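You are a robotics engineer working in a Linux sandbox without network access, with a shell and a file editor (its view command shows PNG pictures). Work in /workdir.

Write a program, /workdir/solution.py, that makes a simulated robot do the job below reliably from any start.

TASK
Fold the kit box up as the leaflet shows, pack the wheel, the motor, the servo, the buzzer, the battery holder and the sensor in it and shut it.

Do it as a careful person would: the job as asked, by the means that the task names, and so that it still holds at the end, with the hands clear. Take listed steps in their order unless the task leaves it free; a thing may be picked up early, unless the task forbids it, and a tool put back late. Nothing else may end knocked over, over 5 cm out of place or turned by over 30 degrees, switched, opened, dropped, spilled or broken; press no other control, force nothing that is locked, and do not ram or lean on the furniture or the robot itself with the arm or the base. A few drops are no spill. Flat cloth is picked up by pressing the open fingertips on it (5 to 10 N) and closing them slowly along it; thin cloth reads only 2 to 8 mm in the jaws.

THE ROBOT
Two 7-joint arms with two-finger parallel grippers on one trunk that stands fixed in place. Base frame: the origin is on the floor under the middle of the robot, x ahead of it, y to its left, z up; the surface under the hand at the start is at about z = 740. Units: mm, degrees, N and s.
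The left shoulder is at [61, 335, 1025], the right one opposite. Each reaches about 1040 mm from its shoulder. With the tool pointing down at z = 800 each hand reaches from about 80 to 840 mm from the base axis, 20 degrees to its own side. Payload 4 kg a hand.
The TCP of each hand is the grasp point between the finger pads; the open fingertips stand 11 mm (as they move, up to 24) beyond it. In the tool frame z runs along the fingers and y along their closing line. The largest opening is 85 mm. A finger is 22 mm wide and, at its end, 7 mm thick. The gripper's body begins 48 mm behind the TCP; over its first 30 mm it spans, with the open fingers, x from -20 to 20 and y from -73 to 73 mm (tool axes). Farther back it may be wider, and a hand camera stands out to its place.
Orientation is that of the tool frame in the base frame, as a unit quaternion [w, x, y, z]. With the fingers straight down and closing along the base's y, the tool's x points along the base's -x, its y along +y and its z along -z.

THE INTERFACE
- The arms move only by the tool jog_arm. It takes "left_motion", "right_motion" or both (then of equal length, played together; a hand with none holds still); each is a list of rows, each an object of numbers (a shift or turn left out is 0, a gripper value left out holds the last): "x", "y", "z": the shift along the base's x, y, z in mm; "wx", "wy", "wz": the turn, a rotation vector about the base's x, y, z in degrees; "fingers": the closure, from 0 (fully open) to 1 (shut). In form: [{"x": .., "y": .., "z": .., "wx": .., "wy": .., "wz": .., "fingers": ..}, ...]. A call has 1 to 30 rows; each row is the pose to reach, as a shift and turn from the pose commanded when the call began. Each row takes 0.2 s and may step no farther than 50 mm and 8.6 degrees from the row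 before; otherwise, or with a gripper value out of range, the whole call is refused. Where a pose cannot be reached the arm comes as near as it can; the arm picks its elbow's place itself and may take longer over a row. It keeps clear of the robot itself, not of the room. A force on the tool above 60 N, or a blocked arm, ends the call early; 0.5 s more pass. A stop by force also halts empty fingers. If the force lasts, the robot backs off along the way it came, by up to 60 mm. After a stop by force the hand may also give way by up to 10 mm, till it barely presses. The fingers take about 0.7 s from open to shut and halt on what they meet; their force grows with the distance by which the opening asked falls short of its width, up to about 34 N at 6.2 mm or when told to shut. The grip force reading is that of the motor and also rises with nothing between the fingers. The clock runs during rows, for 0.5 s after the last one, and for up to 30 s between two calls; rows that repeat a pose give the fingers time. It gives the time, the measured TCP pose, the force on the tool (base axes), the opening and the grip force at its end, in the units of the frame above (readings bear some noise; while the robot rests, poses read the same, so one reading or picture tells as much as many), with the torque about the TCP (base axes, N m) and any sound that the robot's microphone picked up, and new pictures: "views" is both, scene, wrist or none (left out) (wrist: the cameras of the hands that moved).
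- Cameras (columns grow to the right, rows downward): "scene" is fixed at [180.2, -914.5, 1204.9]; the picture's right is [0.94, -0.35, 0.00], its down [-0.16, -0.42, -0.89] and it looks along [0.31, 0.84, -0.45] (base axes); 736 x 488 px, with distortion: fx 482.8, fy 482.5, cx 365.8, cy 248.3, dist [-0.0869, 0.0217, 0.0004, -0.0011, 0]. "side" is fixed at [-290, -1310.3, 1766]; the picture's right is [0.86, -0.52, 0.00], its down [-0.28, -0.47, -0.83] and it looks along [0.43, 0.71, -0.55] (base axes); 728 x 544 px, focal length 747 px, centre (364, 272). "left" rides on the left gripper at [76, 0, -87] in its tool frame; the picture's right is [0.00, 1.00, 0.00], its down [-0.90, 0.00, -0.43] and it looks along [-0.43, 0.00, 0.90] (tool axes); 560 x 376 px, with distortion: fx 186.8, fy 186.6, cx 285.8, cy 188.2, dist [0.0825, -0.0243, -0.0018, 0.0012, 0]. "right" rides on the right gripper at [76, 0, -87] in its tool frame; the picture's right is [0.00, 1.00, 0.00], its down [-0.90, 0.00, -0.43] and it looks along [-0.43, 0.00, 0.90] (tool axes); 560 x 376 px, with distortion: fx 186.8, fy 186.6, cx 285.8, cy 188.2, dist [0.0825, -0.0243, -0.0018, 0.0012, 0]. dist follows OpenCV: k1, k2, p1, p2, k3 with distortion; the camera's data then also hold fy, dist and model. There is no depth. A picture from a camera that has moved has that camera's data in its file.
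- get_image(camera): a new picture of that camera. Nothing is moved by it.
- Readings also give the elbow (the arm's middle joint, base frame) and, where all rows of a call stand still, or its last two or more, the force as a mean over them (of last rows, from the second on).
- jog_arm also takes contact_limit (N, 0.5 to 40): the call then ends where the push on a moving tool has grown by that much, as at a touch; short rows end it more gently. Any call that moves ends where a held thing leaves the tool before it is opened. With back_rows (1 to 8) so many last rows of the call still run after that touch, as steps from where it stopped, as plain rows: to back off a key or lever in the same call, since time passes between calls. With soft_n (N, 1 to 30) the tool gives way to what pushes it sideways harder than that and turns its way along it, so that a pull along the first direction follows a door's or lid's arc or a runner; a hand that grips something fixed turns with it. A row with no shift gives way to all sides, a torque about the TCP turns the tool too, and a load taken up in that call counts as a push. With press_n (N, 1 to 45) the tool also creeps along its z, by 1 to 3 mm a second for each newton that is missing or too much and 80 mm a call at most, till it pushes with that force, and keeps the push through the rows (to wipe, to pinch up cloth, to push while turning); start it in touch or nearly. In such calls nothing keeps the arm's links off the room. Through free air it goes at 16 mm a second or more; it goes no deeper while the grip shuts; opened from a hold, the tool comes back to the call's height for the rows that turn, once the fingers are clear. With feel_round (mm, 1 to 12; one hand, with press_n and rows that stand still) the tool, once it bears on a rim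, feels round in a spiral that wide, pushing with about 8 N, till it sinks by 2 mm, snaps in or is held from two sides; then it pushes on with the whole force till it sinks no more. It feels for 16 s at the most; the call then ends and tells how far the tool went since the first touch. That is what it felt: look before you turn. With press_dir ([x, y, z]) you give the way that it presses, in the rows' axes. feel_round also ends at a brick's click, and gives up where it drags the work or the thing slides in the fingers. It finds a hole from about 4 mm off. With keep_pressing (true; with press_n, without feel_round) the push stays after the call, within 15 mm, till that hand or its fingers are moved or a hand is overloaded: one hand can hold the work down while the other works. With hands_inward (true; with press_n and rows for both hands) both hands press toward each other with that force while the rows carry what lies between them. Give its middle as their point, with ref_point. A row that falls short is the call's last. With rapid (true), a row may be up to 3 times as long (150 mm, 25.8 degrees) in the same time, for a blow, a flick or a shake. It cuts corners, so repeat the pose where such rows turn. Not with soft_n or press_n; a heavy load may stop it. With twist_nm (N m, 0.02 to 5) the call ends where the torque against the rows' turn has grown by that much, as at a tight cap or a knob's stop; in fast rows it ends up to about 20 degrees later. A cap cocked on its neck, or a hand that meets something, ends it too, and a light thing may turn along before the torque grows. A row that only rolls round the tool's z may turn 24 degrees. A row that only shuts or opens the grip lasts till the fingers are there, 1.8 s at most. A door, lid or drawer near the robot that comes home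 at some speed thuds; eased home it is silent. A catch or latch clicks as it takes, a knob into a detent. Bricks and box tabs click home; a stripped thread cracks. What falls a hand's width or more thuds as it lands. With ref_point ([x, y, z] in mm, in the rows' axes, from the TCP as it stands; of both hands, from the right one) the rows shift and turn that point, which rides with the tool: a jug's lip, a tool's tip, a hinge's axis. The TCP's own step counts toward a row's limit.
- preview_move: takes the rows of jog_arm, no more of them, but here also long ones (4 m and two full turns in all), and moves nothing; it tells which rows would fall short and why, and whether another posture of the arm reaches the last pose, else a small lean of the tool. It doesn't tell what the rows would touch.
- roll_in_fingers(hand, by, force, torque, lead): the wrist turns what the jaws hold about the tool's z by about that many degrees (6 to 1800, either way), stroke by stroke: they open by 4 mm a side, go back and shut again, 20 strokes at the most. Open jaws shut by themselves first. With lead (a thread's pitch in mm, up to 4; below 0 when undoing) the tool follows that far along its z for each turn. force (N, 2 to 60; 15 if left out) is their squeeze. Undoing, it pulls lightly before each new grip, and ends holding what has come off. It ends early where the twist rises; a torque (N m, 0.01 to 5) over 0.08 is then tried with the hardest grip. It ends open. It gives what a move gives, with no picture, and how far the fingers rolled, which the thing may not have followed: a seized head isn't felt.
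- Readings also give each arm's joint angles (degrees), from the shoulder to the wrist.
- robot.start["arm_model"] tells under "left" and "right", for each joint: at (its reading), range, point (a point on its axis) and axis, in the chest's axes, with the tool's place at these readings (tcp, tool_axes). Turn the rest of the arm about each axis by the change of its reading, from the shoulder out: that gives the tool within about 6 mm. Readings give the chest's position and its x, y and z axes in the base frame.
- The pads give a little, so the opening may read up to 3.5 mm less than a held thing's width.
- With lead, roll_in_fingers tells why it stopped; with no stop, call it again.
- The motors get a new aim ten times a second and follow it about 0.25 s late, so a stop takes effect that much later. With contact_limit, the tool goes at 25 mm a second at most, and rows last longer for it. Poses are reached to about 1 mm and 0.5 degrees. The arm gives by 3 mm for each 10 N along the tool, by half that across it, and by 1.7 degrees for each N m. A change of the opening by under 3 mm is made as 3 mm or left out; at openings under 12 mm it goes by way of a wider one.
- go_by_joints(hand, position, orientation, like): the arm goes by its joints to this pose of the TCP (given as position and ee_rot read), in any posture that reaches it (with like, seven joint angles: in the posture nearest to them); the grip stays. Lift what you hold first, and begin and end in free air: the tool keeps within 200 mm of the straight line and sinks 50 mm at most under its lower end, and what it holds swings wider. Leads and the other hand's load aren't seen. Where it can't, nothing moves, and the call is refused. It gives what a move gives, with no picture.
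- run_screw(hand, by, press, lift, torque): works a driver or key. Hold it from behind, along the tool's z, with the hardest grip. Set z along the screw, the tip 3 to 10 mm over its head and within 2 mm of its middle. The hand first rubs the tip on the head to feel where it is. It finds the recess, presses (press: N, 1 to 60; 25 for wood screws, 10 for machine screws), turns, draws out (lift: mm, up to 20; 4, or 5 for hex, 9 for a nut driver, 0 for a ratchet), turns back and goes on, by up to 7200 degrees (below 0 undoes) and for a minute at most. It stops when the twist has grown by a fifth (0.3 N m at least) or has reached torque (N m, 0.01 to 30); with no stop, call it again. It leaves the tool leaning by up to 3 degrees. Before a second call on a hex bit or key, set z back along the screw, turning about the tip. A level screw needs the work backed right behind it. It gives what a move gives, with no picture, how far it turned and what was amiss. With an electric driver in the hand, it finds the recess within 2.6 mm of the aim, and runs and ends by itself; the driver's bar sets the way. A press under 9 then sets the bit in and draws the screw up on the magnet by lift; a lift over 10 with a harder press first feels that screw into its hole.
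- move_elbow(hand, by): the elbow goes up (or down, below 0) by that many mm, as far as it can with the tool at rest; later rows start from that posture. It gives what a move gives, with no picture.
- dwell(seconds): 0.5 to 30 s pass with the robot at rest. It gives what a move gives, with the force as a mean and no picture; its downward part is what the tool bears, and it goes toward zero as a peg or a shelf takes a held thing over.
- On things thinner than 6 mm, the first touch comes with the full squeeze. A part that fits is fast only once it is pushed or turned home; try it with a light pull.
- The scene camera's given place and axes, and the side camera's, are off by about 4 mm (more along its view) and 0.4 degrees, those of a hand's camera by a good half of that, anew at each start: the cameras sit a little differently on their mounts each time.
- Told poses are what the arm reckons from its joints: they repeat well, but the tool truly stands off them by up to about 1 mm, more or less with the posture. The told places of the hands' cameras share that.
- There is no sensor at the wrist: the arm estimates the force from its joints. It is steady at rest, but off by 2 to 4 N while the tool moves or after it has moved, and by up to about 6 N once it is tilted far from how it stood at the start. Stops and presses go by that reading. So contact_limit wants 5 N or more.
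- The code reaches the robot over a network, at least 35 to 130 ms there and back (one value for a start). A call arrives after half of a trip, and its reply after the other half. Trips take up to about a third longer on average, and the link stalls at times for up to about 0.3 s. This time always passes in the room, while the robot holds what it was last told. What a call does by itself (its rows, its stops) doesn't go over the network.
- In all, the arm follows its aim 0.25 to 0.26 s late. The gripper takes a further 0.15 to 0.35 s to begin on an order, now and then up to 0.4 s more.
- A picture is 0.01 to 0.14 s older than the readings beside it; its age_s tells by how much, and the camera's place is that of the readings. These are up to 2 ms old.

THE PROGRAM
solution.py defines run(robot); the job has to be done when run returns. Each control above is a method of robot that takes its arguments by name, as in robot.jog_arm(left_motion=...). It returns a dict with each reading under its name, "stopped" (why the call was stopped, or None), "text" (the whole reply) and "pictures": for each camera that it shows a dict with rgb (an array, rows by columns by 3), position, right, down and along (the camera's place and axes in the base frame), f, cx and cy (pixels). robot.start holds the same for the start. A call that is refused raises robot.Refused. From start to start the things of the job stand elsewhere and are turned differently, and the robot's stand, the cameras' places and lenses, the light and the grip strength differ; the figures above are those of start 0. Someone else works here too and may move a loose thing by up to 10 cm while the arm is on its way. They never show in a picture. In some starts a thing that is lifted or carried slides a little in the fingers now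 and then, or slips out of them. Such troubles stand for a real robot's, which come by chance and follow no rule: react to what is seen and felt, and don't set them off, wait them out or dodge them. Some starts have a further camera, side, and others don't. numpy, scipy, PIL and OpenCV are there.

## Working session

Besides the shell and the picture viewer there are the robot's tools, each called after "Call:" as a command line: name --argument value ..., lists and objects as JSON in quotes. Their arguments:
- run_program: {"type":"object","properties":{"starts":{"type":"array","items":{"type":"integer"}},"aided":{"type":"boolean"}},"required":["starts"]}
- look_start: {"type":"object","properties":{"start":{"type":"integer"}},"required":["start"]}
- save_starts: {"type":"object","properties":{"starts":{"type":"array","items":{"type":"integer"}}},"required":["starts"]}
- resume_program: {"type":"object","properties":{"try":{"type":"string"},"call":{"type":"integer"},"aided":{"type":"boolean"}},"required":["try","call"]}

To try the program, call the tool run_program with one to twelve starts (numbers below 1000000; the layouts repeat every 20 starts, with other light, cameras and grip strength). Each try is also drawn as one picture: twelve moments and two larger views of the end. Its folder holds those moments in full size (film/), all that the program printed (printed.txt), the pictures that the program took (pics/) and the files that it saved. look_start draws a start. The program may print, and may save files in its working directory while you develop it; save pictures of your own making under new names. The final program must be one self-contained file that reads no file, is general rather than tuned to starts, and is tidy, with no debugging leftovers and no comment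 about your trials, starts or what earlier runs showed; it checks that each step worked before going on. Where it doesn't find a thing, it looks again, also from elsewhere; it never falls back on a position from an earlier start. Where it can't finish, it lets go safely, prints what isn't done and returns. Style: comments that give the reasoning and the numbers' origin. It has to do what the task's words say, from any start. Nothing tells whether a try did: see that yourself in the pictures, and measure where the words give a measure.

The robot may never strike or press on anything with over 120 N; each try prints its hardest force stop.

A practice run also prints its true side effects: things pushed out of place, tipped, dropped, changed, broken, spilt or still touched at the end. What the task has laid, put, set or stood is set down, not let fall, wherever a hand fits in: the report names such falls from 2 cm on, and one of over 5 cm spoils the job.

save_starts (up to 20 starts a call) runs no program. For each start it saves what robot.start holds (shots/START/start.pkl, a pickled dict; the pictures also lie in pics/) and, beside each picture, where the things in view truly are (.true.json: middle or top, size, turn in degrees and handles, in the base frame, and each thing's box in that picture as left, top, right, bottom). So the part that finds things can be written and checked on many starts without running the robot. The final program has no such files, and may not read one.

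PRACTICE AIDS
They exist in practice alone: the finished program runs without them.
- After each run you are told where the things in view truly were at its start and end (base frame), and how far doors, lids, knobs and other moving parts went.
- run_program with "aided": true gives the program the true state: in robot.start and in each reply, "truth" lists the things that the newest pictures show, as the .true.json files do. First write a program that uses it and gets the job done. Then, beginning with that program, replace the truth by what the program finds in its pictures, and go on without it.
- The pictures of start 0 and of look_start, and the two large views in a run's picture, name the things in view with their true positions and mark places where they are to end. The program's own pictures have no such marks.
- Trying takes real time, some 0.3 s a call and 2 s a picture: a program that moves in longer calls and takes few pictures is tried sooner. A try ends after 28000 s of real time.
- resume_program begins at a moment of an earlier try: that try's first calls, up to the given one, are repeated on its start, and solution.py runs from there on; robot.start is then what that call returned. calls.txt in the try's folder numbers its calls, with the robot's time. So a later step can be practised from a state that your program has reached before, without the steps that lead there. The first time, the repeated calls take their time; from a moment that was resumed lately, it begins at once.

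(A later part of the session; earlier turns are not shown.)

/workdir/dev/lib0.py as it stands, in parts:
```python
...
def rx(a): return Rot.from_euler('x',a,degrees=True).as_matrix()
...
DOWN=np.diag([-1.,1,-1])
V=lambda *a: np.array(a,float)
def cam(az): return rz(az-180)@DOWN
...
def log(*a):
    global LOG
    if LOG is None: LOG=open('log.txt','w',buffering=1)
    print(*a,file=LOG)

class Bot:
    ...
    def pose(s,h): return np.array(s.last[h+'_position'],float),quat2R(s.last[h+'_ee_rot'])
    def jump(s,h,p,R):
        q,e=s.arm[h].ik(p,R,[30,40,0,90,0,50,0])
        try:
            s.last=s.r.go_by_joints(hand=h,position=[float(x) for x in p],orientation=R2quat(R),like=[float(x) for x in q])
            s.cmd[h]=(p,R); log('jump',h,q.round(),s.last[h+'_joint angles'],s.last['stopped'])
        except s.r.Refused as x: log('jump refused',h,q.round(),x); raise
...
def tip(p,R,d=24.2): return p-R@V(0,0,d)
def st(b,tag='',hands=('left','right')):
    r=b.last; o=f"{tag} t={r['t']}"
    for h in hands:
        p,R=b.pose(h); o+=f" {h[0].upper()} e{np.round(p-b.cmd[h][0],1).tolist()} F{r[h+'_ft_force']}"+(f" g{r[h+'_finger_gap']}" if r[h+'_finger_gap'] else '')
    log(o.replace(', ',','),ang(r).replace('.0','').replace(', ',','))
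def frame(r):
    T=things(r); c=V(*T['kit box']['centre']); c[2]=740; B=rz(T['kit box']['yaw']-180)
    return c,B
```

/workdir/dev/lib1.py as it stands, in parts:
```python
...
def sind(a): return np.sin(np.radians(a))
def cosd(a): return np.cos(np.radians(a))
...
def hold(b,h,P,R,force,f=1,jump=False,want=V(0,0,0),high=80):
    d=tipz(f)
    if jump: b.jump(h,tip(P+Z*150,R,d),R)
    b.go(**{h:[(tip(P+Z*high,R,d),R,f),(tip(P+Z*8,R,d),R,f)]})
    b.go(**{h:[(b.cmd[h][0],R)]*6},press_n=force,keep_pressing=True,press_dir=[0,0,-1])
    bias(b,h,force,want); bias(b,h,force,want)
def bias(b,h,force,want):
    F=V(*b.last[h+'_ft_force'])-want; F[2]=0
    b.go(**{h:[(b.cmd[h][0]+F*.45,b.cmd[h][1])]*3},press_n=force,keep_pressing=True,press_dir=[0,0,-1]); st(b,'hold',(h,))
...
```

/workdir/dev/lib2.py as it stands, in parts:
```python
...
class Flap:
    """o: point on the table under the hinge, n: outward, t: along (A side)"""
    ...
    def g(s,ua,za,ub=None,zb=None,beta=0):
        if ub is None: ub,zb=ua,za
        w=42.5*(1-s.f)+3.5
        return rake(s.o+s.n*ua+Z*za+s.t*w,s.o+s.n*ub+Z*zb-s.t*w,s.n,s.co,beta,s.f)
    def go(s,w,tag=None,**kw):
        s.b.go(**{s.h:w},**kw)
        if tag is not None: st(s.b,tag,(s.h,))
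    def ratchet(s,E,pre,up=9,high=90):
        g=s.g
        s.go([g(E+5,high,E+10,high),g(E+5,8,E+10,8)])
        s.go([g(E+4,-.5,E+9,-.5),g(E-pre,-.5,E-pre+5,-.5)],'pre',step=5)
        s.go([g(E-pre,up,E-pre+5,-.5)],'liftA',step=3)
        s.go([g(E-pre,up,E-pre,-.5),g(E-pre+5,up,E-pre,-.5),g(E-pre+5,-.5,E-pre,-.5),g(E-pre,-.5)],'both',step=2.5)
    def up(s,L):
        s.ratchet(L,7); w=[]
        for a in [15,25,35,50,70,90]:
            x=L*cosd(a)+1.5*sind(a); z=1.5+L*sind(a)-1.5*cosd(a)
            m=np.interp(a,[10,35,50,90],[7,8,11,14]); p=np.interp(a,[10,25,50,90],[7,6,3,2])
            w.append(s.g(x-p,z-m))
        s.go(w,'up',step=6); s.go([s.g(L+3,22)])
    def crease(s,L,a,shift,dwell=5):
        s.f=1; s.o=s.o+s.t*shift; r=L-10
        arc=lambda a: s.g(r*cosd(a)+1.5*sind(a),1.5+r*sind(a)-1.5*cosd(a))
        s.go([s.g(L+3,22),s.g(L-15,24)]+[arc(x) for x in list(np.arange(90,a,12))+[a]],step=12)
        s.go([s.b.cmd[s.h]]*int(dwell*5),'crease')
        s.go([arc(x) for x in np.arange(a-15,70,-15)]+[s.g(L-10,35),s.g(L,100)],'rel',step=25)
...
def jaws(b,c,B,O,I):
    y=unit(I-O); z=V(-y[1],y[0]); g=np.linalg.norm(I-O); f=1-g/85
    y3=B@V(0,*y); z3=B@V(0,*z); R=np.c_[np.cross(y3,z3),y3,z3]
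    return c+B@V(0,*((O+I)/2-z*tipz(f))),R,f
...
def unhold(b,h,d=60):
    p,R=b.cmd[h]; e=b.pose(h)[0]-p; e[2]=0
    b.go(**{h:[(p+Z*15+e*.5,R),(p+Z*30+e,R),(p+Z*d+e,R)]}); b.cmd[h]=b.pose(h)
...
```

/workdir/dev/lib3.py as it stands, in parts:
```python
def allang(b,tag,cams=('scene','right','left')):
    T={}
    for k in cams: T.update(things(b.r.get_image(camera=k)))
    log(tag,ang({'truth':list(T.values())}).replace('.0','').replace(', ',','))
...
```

```bash
cd /workdir && cat > dev/e16.py <<'EOF'
@main
def run(b):
    c,B=frame(b.last); h='left'; R_=(h,)
    for g,z in((36,20),(40,10),(40,5),(30,5),(24,5),(18,5),(12,5),(9,5),(9,5)):
        p,R,f=jaws(b,c,B,V(93,z),V(93-g,z))
        b.go(left=[(p,R,f if g>12 else 1)]*4); st(b,(g,z,b.last['left_finger_force']),R_)
    b.go(left=[(p,R,.6)]*5); st(b,'open',R_)
    b.go(left=[(p+Z*100,R,.6)]); st(b,'up',R_)
EOF
./mk dev/lib0.py dev/lib1.py dev/lib2.py dev/lib3.py dev/e16.py
```

```text
(no output)
```

Call:
resume_program --try "runs/029_start4" --call 102 --aided true

```text
start 4: the program ran to its end; ended at 260 s after 11 calls; force stops 0; side effects: kit box is still touched; picture: runs/031_start4/film.png
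truly, at the start (base frame, mm): kit box middle [517.0, -138.0, 741.0], turned 178.0 degrees; wheel middle [622.0, 239.0, 758.0], turned -112.0 degrees; kit box inside top [517.0, -140.0, 743.0], turned 178.0 degrees; motor middle [536.0, 271.0, 760.0], turned -20.0 degrees; servo middle [507.0, 198.0, 759.0], turned -25.0 degrees; buzzer middle [591.0, 161.0, 758.0], turned -27.0 degrees; battery holder middle [446.0, 307.0, 758.0], turned -24.0 degrees; sensor middle [417.0, 232.0, 758.0], turned -19.0 degrees; goods board middle [513.0, 237.0, 744.0], turned -112.0 degrees; kit box right side middle [394.0, -134.0, 741.0], turned to 0.0 degrees (shut 90.0, open 0.0); kit box right front ear middle [398.0, -17.0, 741.0], turned to -0.0 degrees (shut 90.0, open 0.0); kit box front wall middle [521.0, -20.0, 741.0], turned to -0.0 degrees (shut 90.0, open 0.0); kit box wall top middle [522.0, 10.0, 741.0], turned to -0.0 degrees (shut 90.0, open 0.0); kit box inner wall middle [523.0, 40.0, 741.0], turned to -0.0 degrees (shut 90.0, open 0.0); kit box right back ear middle [391.0, -252.0, 741.0], turned to 0.0 degrees (shut 90.0, open 0.0); kit box back wall middle [514.0, -256.0, 741.0], turned to -0.0 degrees (shut 90.0, open 0.0)
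truly, at the end (base frame, mm): kit box middle [524.0, -132.0, 741.0], turned 180.0 degrees; wheel middle [622.0, 239.0, 758.0], turned -112.0 degrees; kit box inside top [524.0, -134.0, 743.0], turned 180.0 degrees; motor middle [536.0, 271.0, 760.0], turned -20.0 degrees; servo middle [507.0, 198.0, 759.0], turned -25.0 degrees; buzzer middle [591.0, 161.0, 758.0], turned -27.0 degrees; battery holder middle [446.0, 307.0, 758.0], turned -24.0 degrees; sensor middle [417.0, 232.0, 758.0], turned -19.0 degrees; kit box back wall middle [523.0, -250.0, 742.0], turned to 0.3 degrees (shut 90.0, open 0.0); kit box right back ear middle [456.0, -222.0, 768.0], turned to 85.9 degrees (shut 90.0, open 0.0); kit box wall top middle [525.0, -44.0, 795.0], turned to 77.8 degrees (shut 90.0, open 0.0); kit box left back ear middle [591.0, -223.0, 768.0], turned to 86.2 degrees (shut 90.0, open 0.0); kit box inner wall middle [525.0, -48.0, 770.0], turned to 101.2 degrees (shut 90.0, open 0.0); kit box front wall middle [525.0, -40.0, 768.0], turned to 89.6 degrees (shut 90.0, open 0.0); kit box right side middle [427.0, -132.0, 768.0], turned to 89.4 degrees (shut 90.0, open 0.0); kit box right front ear middle [457.0, -43.0, 768.0], turned to 89.6 degrees (shut 90.0, open 0.0)
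truly, parts that move: kit box right side turns from 90 (shut) to 0 (open) degrees: 0 at the start, 0 to 89.4 on the way, 89.4 at the end; kit box right front ear turns from 90 (shut) to 0 (open) degrees: -0 at the start, -0 to 89.8 on the way, 89.6 at the end; kit box front wall turns from 90 (shut) to 0 (open) degrees: -0 at the start, -0 to 90.3 on the way, 89.6 at the end; kit box wall top turns from 90 (shut) to 0 (open) degrees: -0 at the start, -0 to 98.1 on the way, 77.8 at the end; kit box inner wall turns from 90 (shut) to 0 (open) degrees: -0 at the start, -0 to 109.2 on the way, 101.2 at the end; kit box right back ear turns from 90 (shut) to 0 (open) degrees: 0 at the start, 0 to 85.9 on the way, 85.9 at the end; kit box back wall turns from 90 (shut) to 0 (open) degrees: -0 at the start, -0 to 0.3 on the way, 0.3 at the end; kit box left front ear turns from 90 (shut) to 0 (open) degrees: 89.8 at the start, 89.5 to 89.8 on the way, 89.6 at the end
```

```bash
cd /workdir && ./lg 200 | grep -v -E "^(jump|hold|pre|liftA|both|\('f')"
```

```text
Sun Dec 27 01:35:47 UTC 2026
runs/031_start4
(36,20,1.2) t=242.4 L e[-1.1,0.9,-1.8] F[-1.2,-2.0,1.1] g36.4 LF=90 RF=90 LB=86 RB=86 FW=89 WT=96 IW=48 box[524,-133,741] 180
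(40,10,1.1) t=243.8 L e[-0.9,1.0,-2.5] F[0.4,-1.7,-0.3] g40.9 LF=90 RF=90 LB=86 RB=86 FW=88 WT=96 IW=48 box[524,-133,741] 180
(40,5,1.4) t=245.2 L e[-1.0,1.4,-1.9] F[-1.3,-2.4,0.1] g41.2 LF=90 RF=90 LB=86 RB=86 FW=88 WT=96 IW=48 box[524,-133,741] 180
(30,5,3.1) t=246.6 L e[-1.0,-0.2,-1.9] F[-0.8,-3.9,0.6] g31.7 LF=90 RF=90 LB=86 RB=86 FW=89 WT=96 IW=58 box[524,-133,741] 180
(24,5,6.3) t=248.5 L e[-1.2,-1.0,-2.0] F[-0.3,-4.6,0.6] g27.2 LF=90 RF=90 LB=86 RB=86 FW=89 WT=96 IW=64 box[524,-133,741] 180
(18,5,10.2) t=250.4 L e[-1.3,-1.9,-1.4] F[-0.3,-5.0,-0.6] g22.3 LF=90 RF=90 LB=86 RB=86 FW=89 WT=84 IW=82 box[524,-132,741] 180
(12,5,15.5) t=252.7 L e[-1.1,1.4,-0.6] F[-0.7,-0.6,2.6] g9.2 LF=90 RF=90 LB=86 RB=86 FW=90 WT=71 IW=109 box[524,-132,741] 180
(9,5,15.6) t=254.1 L e[-1.1,0.0,-0.6] F[-0.4,-3.1,1.6] g9.2 LF=90 RF=90 LB=86 RB=86 FW=90 WT=71 IW=109 box[524,-132,741] 180
(9,5,15.4) t=255.5 L e[-1.1,0.0,-0.6] F[-0.2,-3.1,1.9] g9.2 LF=90 RF=90 LB=86 RB=86 FW=90 WT=71 IW=109 box[524,-132,741] 180
open t=258.5 L e[-1.5,0.2,-0.3] F[0.3,0.5,-0.4] g34.4 LF=90 RF=90 LB=86 RB=86 FW=90 WT=78 IW=102 box[524,-132,741] 180
up t=259.7 L e[-1.0,1.5,-2.1] F[-0.6,0.7,-1.0] g34.4 RS=89 RF=90 LB=86 RB=86 FW=90 WT=78 IW=101 box[524,-132,741] 180
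```

```bash
cd /workdir && tail -4 runs/031_start4/calls.txt; cat runs/031_start4/printed.txt | head; cat > dev/e16.py <<'EOF'
@main
def run(b):
    c,B=frame(b.last); h='left'; R_=(h,)
    def snd(): 
        t=b.last['text']; log('   keys',[k for k in b.last if not k.startswith(('left_','right_'))], [l for l in t.split('\n') if 'sound' in l or 'click' in l])
    for g,z in((40,10),(40,5),(24,5),(18,5),(12,5),(9,5)):
        p,R,f=jaws(b,c,B,V(93,z),V(93-g,z))
        b.go(left=[(p,R,f if g>12 else 1)]*4); st(b,(g,z,b.last['left_finger_force']),R_); snd()
    b.go(left=[(p,R,.6)]*5); st(b,'open',R_)
    b.go(left=[(p+Z*70,R,.6)]); st(b,'up',R_)
    T=lambda z:(tip(c+B@V(0,86,z),R),R,1)
    b.go(left=[T(75)]*4)
    for z in (56,53,50,47,44,70):
        b.go(left=[T(z)]*6); st(b,z,R_); snd()
    b.last=b.r.dwell(seconds=5); st(b,'end',R_)
EOF
./mk dev/lib0.py dev/lib1.py dev/lib2.py dev/lib3.py dev/e16.py
```

```text
110 254.1 s jog_arm
111 255.5 s jog_arm
112 258.5 s jog_arm
113 259.7 s jog_arm
```

Call:
resume_program --try "runs/029_start4" --call 102 --aided true

```text
start 4: the program ran to its end; ended at 273 s after 16 calls; force stops 0; side effects: kit box is still touched; picture: runs/032_start4/film.png
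truly, at the start (base frame, mm): kit box middle [517.0, -138.0, 741.0], turned 178.0 degrees; wheel middle [622.0, 239.0, 758.0], turned -112.0 degrees; kit box inside top [517.0, -140.0, 743.0], turned 178.0 degrees; motor middle [536.0, 271.0, 760.0], turned -20.0 degrees; servo middle [507.0, 198.0, 759.0], turned -25.0 degrees; buzzer middle [591.0, 161.0, 758.0], turned -27.0 degrees; battery holder middle [446.0, 307.0, 758.0], turned -24.0 degrees; sensor middle [417.0, 232.0, 758.0], turned -19.0 degrees; goods board middle [513.0, 237.0, 744.0], turned -112.0 degrees; kit box right side middle [394.0, -134.0, 741.0], turned to 0.0 degrees (shut 90.0, open 0.0); kit box right front ear middle [398.0, -17.0, 741.0], turned to -0.0 degrees (shut 90.0, open 0.0); kit box front wall middle [521.0, -20.0, 741.0], turned to -0.0 degrees (shut 90.0, open 0.0); kit box wall top middle [522.0, 10.0, 741.0], turned to -0.0 degrees (shut 90.0, open 0.0); kit box inner wall middle [523.0, 40.0, 741.0], turned to -0.0 degrees (shut 90.0, open 0.0); kit box right back ear middle [391.0, -252.0, 741.0], turned to 0.0 degrees (shut 90.0, open 0.0); kit box back wall middle [514.0, -256.0, 741.0], turned to -0.0 degrees (shut 90.0, open 0.0)
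truly, at the end (base frame, mm): kit box middle [524.0, -132.0, 741.0], turned 180.0 degrees; wheel middle [622.0, 239.0, 758.0], turned -112.0 degrees; kit box inside top [524.0, -134.0, 743.0], turned 180.0 degrees; motor middle [536.0, 271.0, 760.0], turned -20.0 degrees; servo middle [507.0, 198.0, 759.0], turned -25.0 degrees; buzzer middle [591.0, 161.0, 758.0], turned -27.0 degrees; battery holder middle [446.0, 307.0, 758.0], turned -24.0 degrees; sensor middle [417.0, 232.0, 758.0], turned -19.0 degrees; kit box wall top middle [524.0, -44.0, 795.0], turned to 89.2 degrees (shut 90.0, open 0.0); kit box back wall middle [523.0, -250.0, 742.0], turned to 0.3 degrees (shut 90.0, open 0.0); kit box inner wall middle [524.0, -47.0, 769.0], turned to 90.0 degrees (shut 90.0, open 0.0); kit box front wall middle [524.0, -40.0, 768.0], turned to 89.5 degrees (shut 90.0, open 0.0); kit box right back ear middle [456.0, -222.0, 768.0], turned to 85.8 degrees (shut 90.0, open 0.0); kit box left back ear middle [591.0, -222.0, 768.0], turned to 86.1 degrees (shut 90.0, open 0.0); kit box right front ear middle [457.0, -43.0, 768.0], turned to 89.6 degrees (shut 90.0, open 0.0); kit box left front ear middle [592.0, -44.0, 768.0], turned to 89.6 degrees (shut 90.0, open 0.0)
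truly, parts that move: kit box right side turns from 90 (shut) to 0 (open) degrees: 0 at the start, 0 to 0 on the way, 0 at the end; kit box right front ear turns from 90 (shut) to 0 (open) degrees: -0 at the start, -0 to 90.1 on the way, 89.6 at the end; kit box front wall turns from 90 (shut) to 0 (open) degrees: -0 at the start, -0 to 90.5 on the way, 89.5 at the end; kit box wall top turns from 90 (shut) to 0 (open) degrees: -0 at the start, -0 to 98.1 on the way, 89.2 at the end; kit box inner wall turns from 90 (shut) to 0 (open) degrees: -0 at the start, -0 to 109 on the way, 90 at the end; kit box right back ear turns from 90 (shut) to 0 (open) degrees: 0 at the start, 0 to 85.9 on the way, 85.8 at the end; kit box back wall turns from 90 (shut) to 0 (open) degrees: -0 at the start, -0 to 0.3 on the way, 0.3 at the end; kit box left front ear turns from 90 (shut) to 0 (open) degrees: 89.8 at the start, 89.5 to 90.1 on the way, 89.6 at the end
```

```bash
cd /workdir && ./lg 200 | grep -v -E "^(jump|hold|pre|liftA|both|\('f')"
```

```text
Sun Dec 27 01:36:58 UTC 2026
runs/032_start4
(40,10,1.2) t=242.5 L e[-1.2,0.7,-2.2] F[-1.1,-1.9,-0.3] g40.3 LF=90 RF=90 LB=86 RB=86 FW=88 WT=95 IW=48 box[524,-133,741] 180
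   keys ['stopped', 'text', 't', "left joints allow a turn about the tool's z of", 'chest position', 'chest axes', 'truth', 'pictures'] []
(40,5,0.9) t=243.8 L e[-0.8,1.5,-1.8] F[0.6,-1.6,0.3] g40.3 LF=90 RF=90 LB=86 RB=86 FW=88 WT=95 IW=49 box[524,-133,741] 180
   keys ['stopped', 'text', 't', "left joints allow a turn about the tool's z of", 'chest position', 'chest axes', 'truth', 'pictures'] []
(24,5,7.8) t=245.7 L e[-2.1,-0.8,-2.0] F[-1.5,-4.2,0.9] g27.2 LF=90 RF=90 LB=86 RB=86 FW=89 WT=96 IW=64 box[524,-132,741] 180
   keys ['stopped', 'text', 't', "left joints allow a turn about the tool's z of", 'chest position', 'chest axes', 'truth', 'pictures'] []
(18,5,10.7) t=247.6 L e[-2.0,-1.3,-1.7] F[-2.1,-3.9,1.0] g22.9 LF=90 RF=90 LB=86 RB=86 FW=89 WT=84 IW=81 box[524,-132,741] 180
   keys ['stopped', 'text', 't', "left joints allow a turn about the tool's z of", 'chest position', 'chest axes', 'truth', 'pictures'] []
(12,5,15.8) t=249.9 L e[-1.9,1.8,-0.7] F[-2.9,0.9,3.7] g9.2 LF=90 RF=90 LB=86 RB=86 FW=90 WT=71 IW=109 box[524,-132,741] 180
   keys ['stopped', 'text', 't', "left joints allow a turn about the tool's z of", 'chest position', 'chest axes', 'truth', 'pictures'] []
(9,5,16.0) t=251.3 L e[-1.9,0.4,-0.7] F[-2.6,-1.3,2.8] g9.2 LF=90 RF=90 LB=86 RB=86 FW=90 WT=71 IW=109 box[524,-132,741] 180
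   keys ['stopped', 'text', 't', "left joints allow a turn about the tool's z of", 'chest position', 'chest axes', 'truth', 'pictures'] []
open t=254.3 L e[-2.3,0.6,-0.5] F[-0.1,0.3,-0.2] g34.4 LF=90 RF=90 LB=86 RB=86 FW=90 WT=78 IW=101 box[524,-132,741] 180
up t=255.3 L e[-0.7,2.2,-1.8] F[0.1,0.7,-2.7] g34.4 LF=90 RF=90 LB=86 RB=86 FW=90 WT=78 IW=101 box[524,-132,741] 180
  NOTE heard : click, click
56 t=258.4 L e[-1.0,1.2,0.8] F[-2.8,-0.1,4.9] LF=90 RF=90 LB=86 RB=86 FW=90 WT=83 IW=96 box[524,-132,741] 180
   keys ['stopped', 'text', 't', "left joints allow a turn about the tool's z of", 'chest position', 'chest axes', 'heard', 'truth', 'pictures'] ['heard: click, click']
53 t=260.2 L e[-1.0,1.2,3.6] F[-3.6,-0.1,9.5] LF=90 RF=90 LB=86 RB=86 FW=90 WT=83 IW=96 box[524,-132,741] 180
   keys ['stopped', 'text', 't', "left joints allow a turn about the tool's z of", 'chest position', 'chest axes', 'truth', 'pictures'] []
50 t=262.0 L e[-1.0,0.7,6.4] F[-4.9,0.8,13.9] LF=90 RF=90 LB=86 RB=86 FW=90 WT=84 IW=96 box[524,-132,741] 180
   keys ['stopped', 'text', 't', "left joints allow a turn about the tool's z of", 'chest position', 'chest axes', 'truth', 'pictures'] []
47 t=263.8 L e[-1.0,0.5,9.0] F[-6.4,2.2,18.4] LF=90 RF=90 LB=86 RB=86 FW=90 WT=87 IW=92 box[524,-132,741] 180
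   keys ['stopped', 'text', 't', "left joints allow a turn about the tool's z of", 'chest position', 'chest axes', 'truth', 'pictures'] []
44 t=265.6 L e[-1.0,0.4,11.7] F[-7.4,3.0,21.6] LF=90 RF=90 LB=86 RB=86 FW=90 WT=89 IW=90 box[524,-132,741] 180
   keys ['stopped', 'text', 't', "left joints allow a turn about the tool's z of", 'chest position', 'chest axes', 'truth', 'pictures'] []
70 t=267.4 L e[-1.3,1.5,-2.5] F[-1.5,-1.0,-0.3] LF=90 RF=90 LB=86 RB=86 FW=90 WT=89 IW=90 box[524,-132,741] 180
   keys ['stopped', 'text', 't', "left joints allow a turn about the tool's z of", 'chest position', 'chest axes', 'truth', 'pictures'] []
end t=272.9 L e[-1.4,1.5,-2.6] F[-1.5,-1.1,-0.1] LF=90 RF=90 LB=86 RB=86 FW=90 WT=89 IW=90 box[524,-132,741] 180
```

```bash
cd /workdir && tail -2 runs/032_start4/calls.txt; cat >> dev/lib3.py <<'EOF'
def back_up(b,h='right'):
    c,B=frame(b.last); F=Flap(b,h,c,-B[:,1],B[:,0],False)
    F.ratchet(360,5,12)
    def G(t,be,m,p):
        e=V(92+267.5*cosd(t),1.5+267.5*sind(t)); q=e+m*V(-sind(be),-cosd(be))+p*V(-cosd(be),sind(be))
        return F.g(q[0],q[1],beta=be)
    for t,be,m,p in((3,5,10,4),(6,15,11,3),(10,25,13,2),(20,25,15,1),(35,25,18,0),(50,20,20,0),(65,15,22,0),(80,10,22,0),(90,0,22,0),(100,0,22,0)):
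        F.go([G(t,be,m,p)],('b',t),step=12)
    F.go([b.cmd[h]]*20,'bw')
    F.go([G(t,10,22,0) for t in(80,60,45,35)]+[G(35,10,22,-30)],'rel',step=30)
EOF
cat > dev/e17.py <<'EOF'
@main
def run(b):
    c,B=frame(b.last); W=lambda x,y,z: c+B@V(x,y,z)
    p,R=b.pose('right'); b.cmd['right']=(p-Z*10,R)
    unhold(b,'right',110)
    b.go(right=[(tip(W(0,-200,130),R),R)])
    R=B@cam(90); b.jump('right',tip(W(0,-360,110),R),R)
    hold(b,'left',W(0,20,3),B@rx(-20)@cam(0),35,high=110)
    back_up(b)
    allang(b,'end',('scene','left'))
EOF
./mk dev/lib0.py dev/lib1.py dev/lib2.py dev/lib3.py dev/e17.py
```

```text
117 267.4 s jog_arm
118 272.9 s dwell
```

Call:
resume_program --try "runs/032_start4" --call 117 --aided true

```text
start 4: the program ran to its end; ended at 321 s after 25 calls; force stops 0; side effects: kit box is still touched; kit box roll is still touched; picture: runs/033_start4/film.png
truly, at the start (base frame, mm): kit box middle [517.0, -138.0, 741.0], turned 178.0 degrees; wheel middle [622.0, 239.0, 758.0], turned -112.0 degrees; kit box inside top [517.0, -140.0, 743.0], turned 178.0 degrees; motor middle [536.0, 271.0, 760.0], turned -20.0 degrees; servo middle [507.0, 198.0, 759.0], turned -25.0 degrees; buzzer middle [591.0, 161.0, 758.0], turned -27.0 degrees; battery holder middle [446.0, 307.0, 758.0], turned -24.0 degrees; sensor middle [417.0, 232.0, 758.0], turned -19.0 degrees; goods board middle [513.0, 237.0, 744.0], turned -112.0 degrees; kit box right side middle [394.0, -134.0, 741.0], turned to 0.0 degrees (shut 90.0, open 0.0); kit box right front ear middle [398.0, -17.0, 741.0], turned to -0.0 degrees (shut 90.0, open 0.0); kit box front wall middle [521.0, -20.0, 741.0], turned to -0.0 degrees (shut 90.0, open 0.0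); kit box wall top middle [522.0, 10.0, 741.0], turned to -0.0 degrees (shut 90.0, open 0.0); kit box inner wall middle [523.0, 40.0, 741.0], turned to -0.0 degrees (shut 90.0, open 0.0); kit box right back ear middle [391.0, -252.0, 741.0], turned to 0.0 degrees (shut 90.0, open 0.0); kit box back wall middle [514.0, -256.0, 741.0], turned to -0.0 degrees (shut 90.0, open 0.0)
truly, at the end (base frame, mm): kit box middle [522.0, -133.0, 741.0], turned 180.0 degrees; wheel middle [622.0, 239.0, 758.0], turned -112.0 degrees; kit box inside top [522.0, -134.0, 743.0], turned 180.0 degrees; motor middle [536.0, 271.0, 760.0], turned -20.0 degrees; servo middle [507.0, 198.0, 759.0], turned -25.0 degrees; buzzer middle [591.0, 161.0, 758.0], turned -27.0 degrees; battery holder middle [446.0, 307.0, 758.0], turned -24.0 degrees; sensor middle [417.0, 232.0, 758.0], turned -19.0 degrees; kit box inner wall middle [522.0, -48.0, 768.0], turned to 84.3 degrees (shut 90.0, open 0.0); kit box front wall middle [522.0, -41.0, 768.0], turned to 89.5 degrees (shut 90.0, open 0.0); kit box wall top middle [522.0, -44.0, 794.0], turned to 94.9 degrees (shut 90.0, open 0.0); kit box lid flap middle [521.0, -414.0, 902.0], turned to 1.4 degrees (shut 90.0, open 0.0); kit box left front ear middle [589.0, -45.0, 768.0], turned to 89.6 degrees (shut 90.0, open 0.0); kit box left side middle [618.0, -133.0, 768.0], turned to 89.8 degrees (shut 90.0, open 0.0); kit box right side middle [425.0, -133.0, 768.0], turned to 89.8 degrees (shut 90.0, open 0.0); kit box left back ear middle [589.0, -223.0, 768.0], turned to 86.4 degrees (shut 90.0, open 0.0)
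truly, parts that move: kit box right side turns from 90 (shut) to 0 (open) degrees: 0 at the start, 0 to 89.8 on the way, 89.8 at the end; kit box right front ear turns from 90 (shut) to 0 (open) degrees: -0 at the start, -0 to 90.1 on the way, 89.6 at the end; kit box front wall turns from 90 (shut) to 0 (open) degrees: -0 at the start, -0 to 90.5 on the way, 89.5 at the end; kit box wall top turns from 90 (shut) to 0 (open) degrees: -0 at the start, -0 to 98.1 on the way, 94.9 at the end; kit box inner wall turns from 90 (shut) to 0 (open) degrees: -0 at the start, -0 to 109 on the way, 84.3 at the end; kit box right back ear turns from 90 (shut) to 0 (open) degrees: 0 at the start, 0 to 85.9 on the way, 85.8 at the end; kit box back wall turns from 90 (shut) to 0 (open) degrees: -0 at the start, -0 to 0.3 on the way, 0 at the end; kit box left front ear turns from 90 (shut) to 0 (open) degrees: 89.8 at the start, 89.5 to 90.1 on the way, 89.6 at the end
```

```bash
cd /workdir && ./lg 200 | grep -v -E "^(jump|hold|  STOP.*held)"
```

```text
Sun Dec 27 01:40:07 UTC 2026
runs/033_start4
pre t=293.6 R e[-1.1,-6.9,0.5] F[-1.9,-7.9,-0.2] g85.1 LS=90 RS=90 LF=90 RF=90 FW=90 WT=95 IW=84 box[521,-133,741] 180
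liftA t=294.7 R e[-0.3,-6.0,0.2] F[-1.7,-7.3,-1.5] g85.1 LS=90 RS=90 LF=90 RF=90 FW=90 WT=95 IW=84 box[521,-133,741] 180
both t=296.9 R e[-1.7,-6.8,0.6] F[-1.9,-7.0,-0.1] g85.1 LS=90 RS=90 LF=90 RF=90 FW=90 WT=95 IW=84 box[521,-133,741] 180
('b',3) t=297.7 R e[-1.6,-5.8,0.4] F[-2.5,-8.3,-1.1] g85.1 LS=90 RS=90 LF=90 RF=90 FW=90 WT=95 IW=84 box[521,-133,741] 180
('b',6) t=298.6 R e[-1.1,-4.3,0.7] F[-2.5,-3.9,-0.9] g85.1 LS=90 RS=90 LF=90 RF=90 FW=90 WT=95 IW=84 box[521,-133,741] 180
('b',10) t=299.6 R e[-0.8,-3.1,0.9] F[-1.1,-1.8,-1.4] g85.1 LS=90 RS=90 LF=90 RF=90 FW=90 WT=95 IW=84 box[521,-133,741] 180
('b',20) t=301.0 R e[-0.7,-1.0,0.1] F[-0.9,-2.3,-2.3] g85.1 LS=90 RS=90 LF=90 RF=90 FW=90 WT=95 IW=84 FL=2 box[521,-133,741] 180
('b',35) t=302.7 R e[-0.4,-0.1,0.4] F[0.5,0.0,-1.5] g85.1 LS=90 RS=90 LF=90 RF=90 FW=90 WT=95 IW=84 FL=3 box[521,-133,741] 180
('b',50) t=305.2 R e[-0.2,0.1,-0.3] F[-1.3,-0.1,-0.9] g85.1 LS=90 RS=90 LF=90 RF=90 FW=90 WT=95 IW=84 FL=3 box[521,-133,741] 180
('b',65) t=307.8 R e[0.1,0.1,0.2] F[-1.3,-1.2,-2.6] g85.1 LS=90 RS=90 LF=90 RF=90 FW=90 WT=95 IW=84 FL=3 box[521,-133,741] 180
('b',80) t=309.5 R e[0.3,-0.5,-0.1] F[0.1,-0.3,0.8] g85.1 LS=90 RS=90 LF=90 RF=90 FW=90 WT=95 IW=84 FL=2 box[522,-133,741] 180
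('b',90) t=310.9 R e[0.4,-1.0,0.1] F[-2.3,0.8,-0.9] g85.1 LS=90 RS=90 LF=90 RF=90 FW=90 WT=95 IW=84 FL=2 box[522,-133,741] 180
('b',100) t=312.4 R e[0.0,0.0,-0.2] F[-0.3,-0.3,-1.4] g85.1 LS=90 RS=90 LF=90 RF=90 FW=90 WT=95 IW=84 FL=2 box[522,-133,741] 180
bw t=317.1 R e[0.1,-0.2,0.0] F[-0.1,-0.2,-1.4] g85.1 LS=90 RS=90 LF=90 RF=90 FW=90 WT=95 IW=84 FL=2 box[522,-133,741] 180
rel t=320.5 R e[0.2,-0.3,-0.5] F[-0.7,2.0,-2.0] g85.1 LS=90 RS=90 LF=90 RF=90 FW=90 WT=95 IW=84 FL=1 box[522,-133,741] 180
end LS=90 RS=90 LF=90 RF=90 FW=90 WT=95 IW=84 FL=1 box[522,-133,741] 180
```

View /workdir/runs/033_start4/film.png

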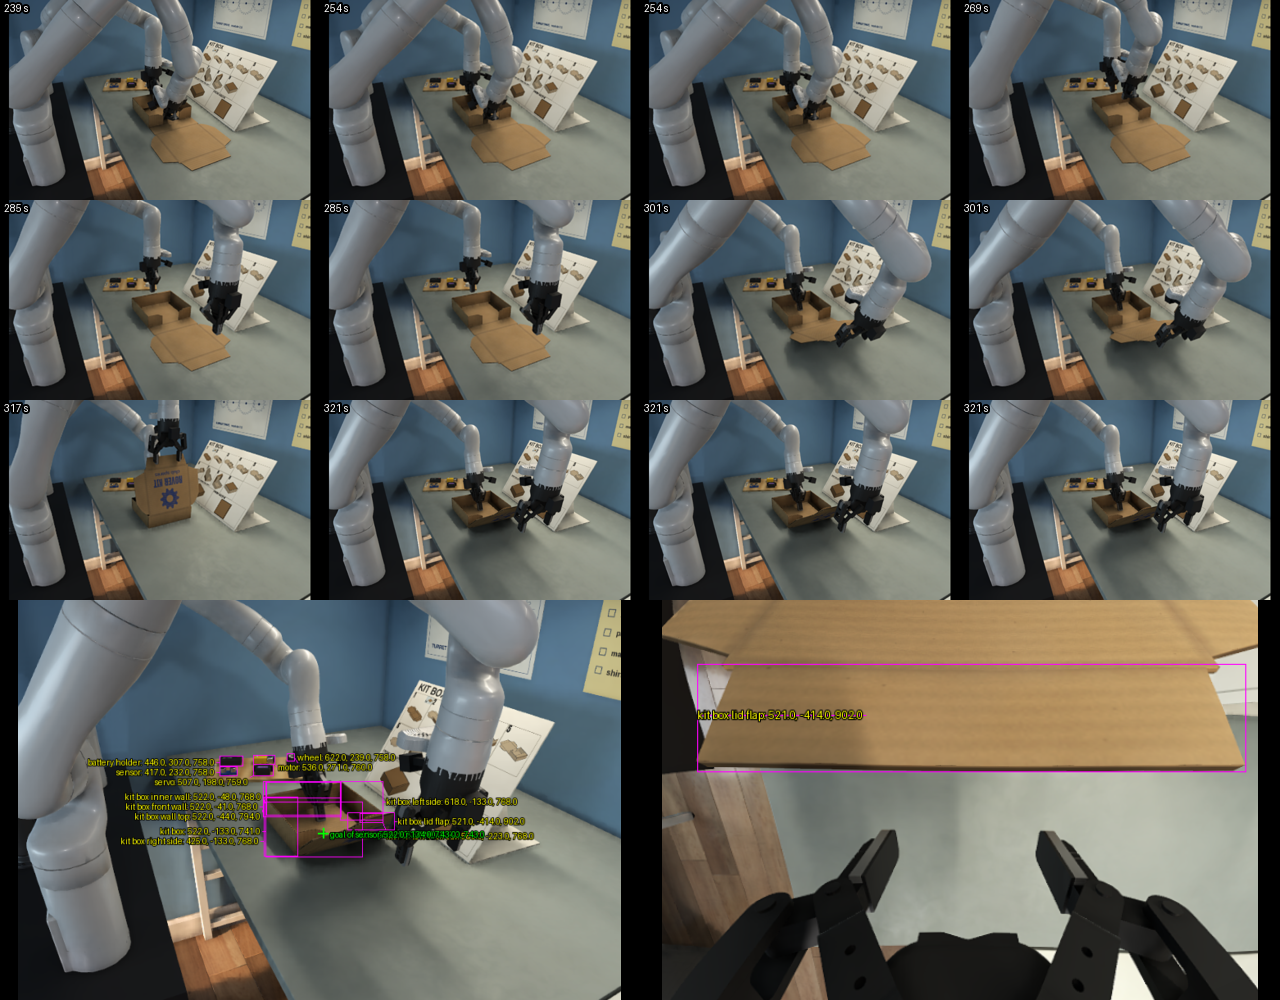

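```bash
cd /workdir && tail -3 runs/033_start4/calls.txt; cat >> dev/lib3.py <<'EOF'
def flap_fold(b,h='right'):
    c,B=frame(b.last); R_=(h,)
    def G(la,a,f,out=0):
        d=lambda t: V(0,-cosd(t),sind(t))
        return c+B@(V(0,-92,1.5)+226*d(la)+(40+out)*d(la+a)),B@rx(90-la-a)@cam(180),f
    p,R=b.cmd[h]; b.go(right=[(p+B@V(0,-30,80),R)]); b.jump(h,*G(40,0,0,70)[:2])
    b.go(right=[G(40,0,.1,70),G(40,0,.1)]); b.go(right=[G(40,0,1)]); st(b,'grip',R_)
    for la,a in((36,25),(26,60),(12,100),(0,135)):
        b.go(right=[G(la,a,1)],astep=4,step=15); st(b,(la,a),R_)
    b.go(right=[b.cmd[h]]*20); st(b,'dwell',R_)
    b.go(right=[G(0,80,1)],astep=5,step=10); st(b,'back',R_)
def wing(b,s,a=162):
    c,B=frame(b.last); F=Flap(b,'right',c+B@V(s*92,-246,0),B@V(s,0,0),B[:,1],s<0,.35)
    F.up(43.5); F.crease(43.5,a,0)
EOF
cat > dev/e18.py <<'EOF'
@main
def run(b):
    c,B=frame(b.last); W=lambda x,y,z: c+B@V(x,y,z)
    flap_fold(b)
    p,R=b.pose('left'); b.cmd['left']=(p-Z*10,R)
    unhold(b,'left',110); st(b,'unheld')
    R=B@rx(-35)@cam(0)
    b.go(left=[(tip(W(0,-100,120),R),R)])
    hold(b,'left',W(0,-195,3),R,35,want=B@V(4,0,0),high=100)
    p,R=b.cmd['right']; b.go(right=[(p,R,.6)]); b.go(right=[(p+Z*80,R,.6)]); st(b,'free')
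    b.go(right=[(tip(W(-150,-300,120),B@DOWN),B@DOWN)])
    wing(b,-1)
    b.go(right=[(tip(W(x,-330,120),B@DOWN),B@DOWN) for x in(-150,160)])
    bias(b,'left',35,B@V(-4,0,0));bias(b,'left',35,B@V(-4,0,0))
    wing(b,1)
    allang(b,'end',('scene','right'))
EOF
./mk dev/lib0.py dev/lib1.py dev/lib2.py dev/lib3.py dev/e18.py
```

```text
140 320.5 s jog_arm
141 320.6 s get_image
142 320.7 s get_image
```

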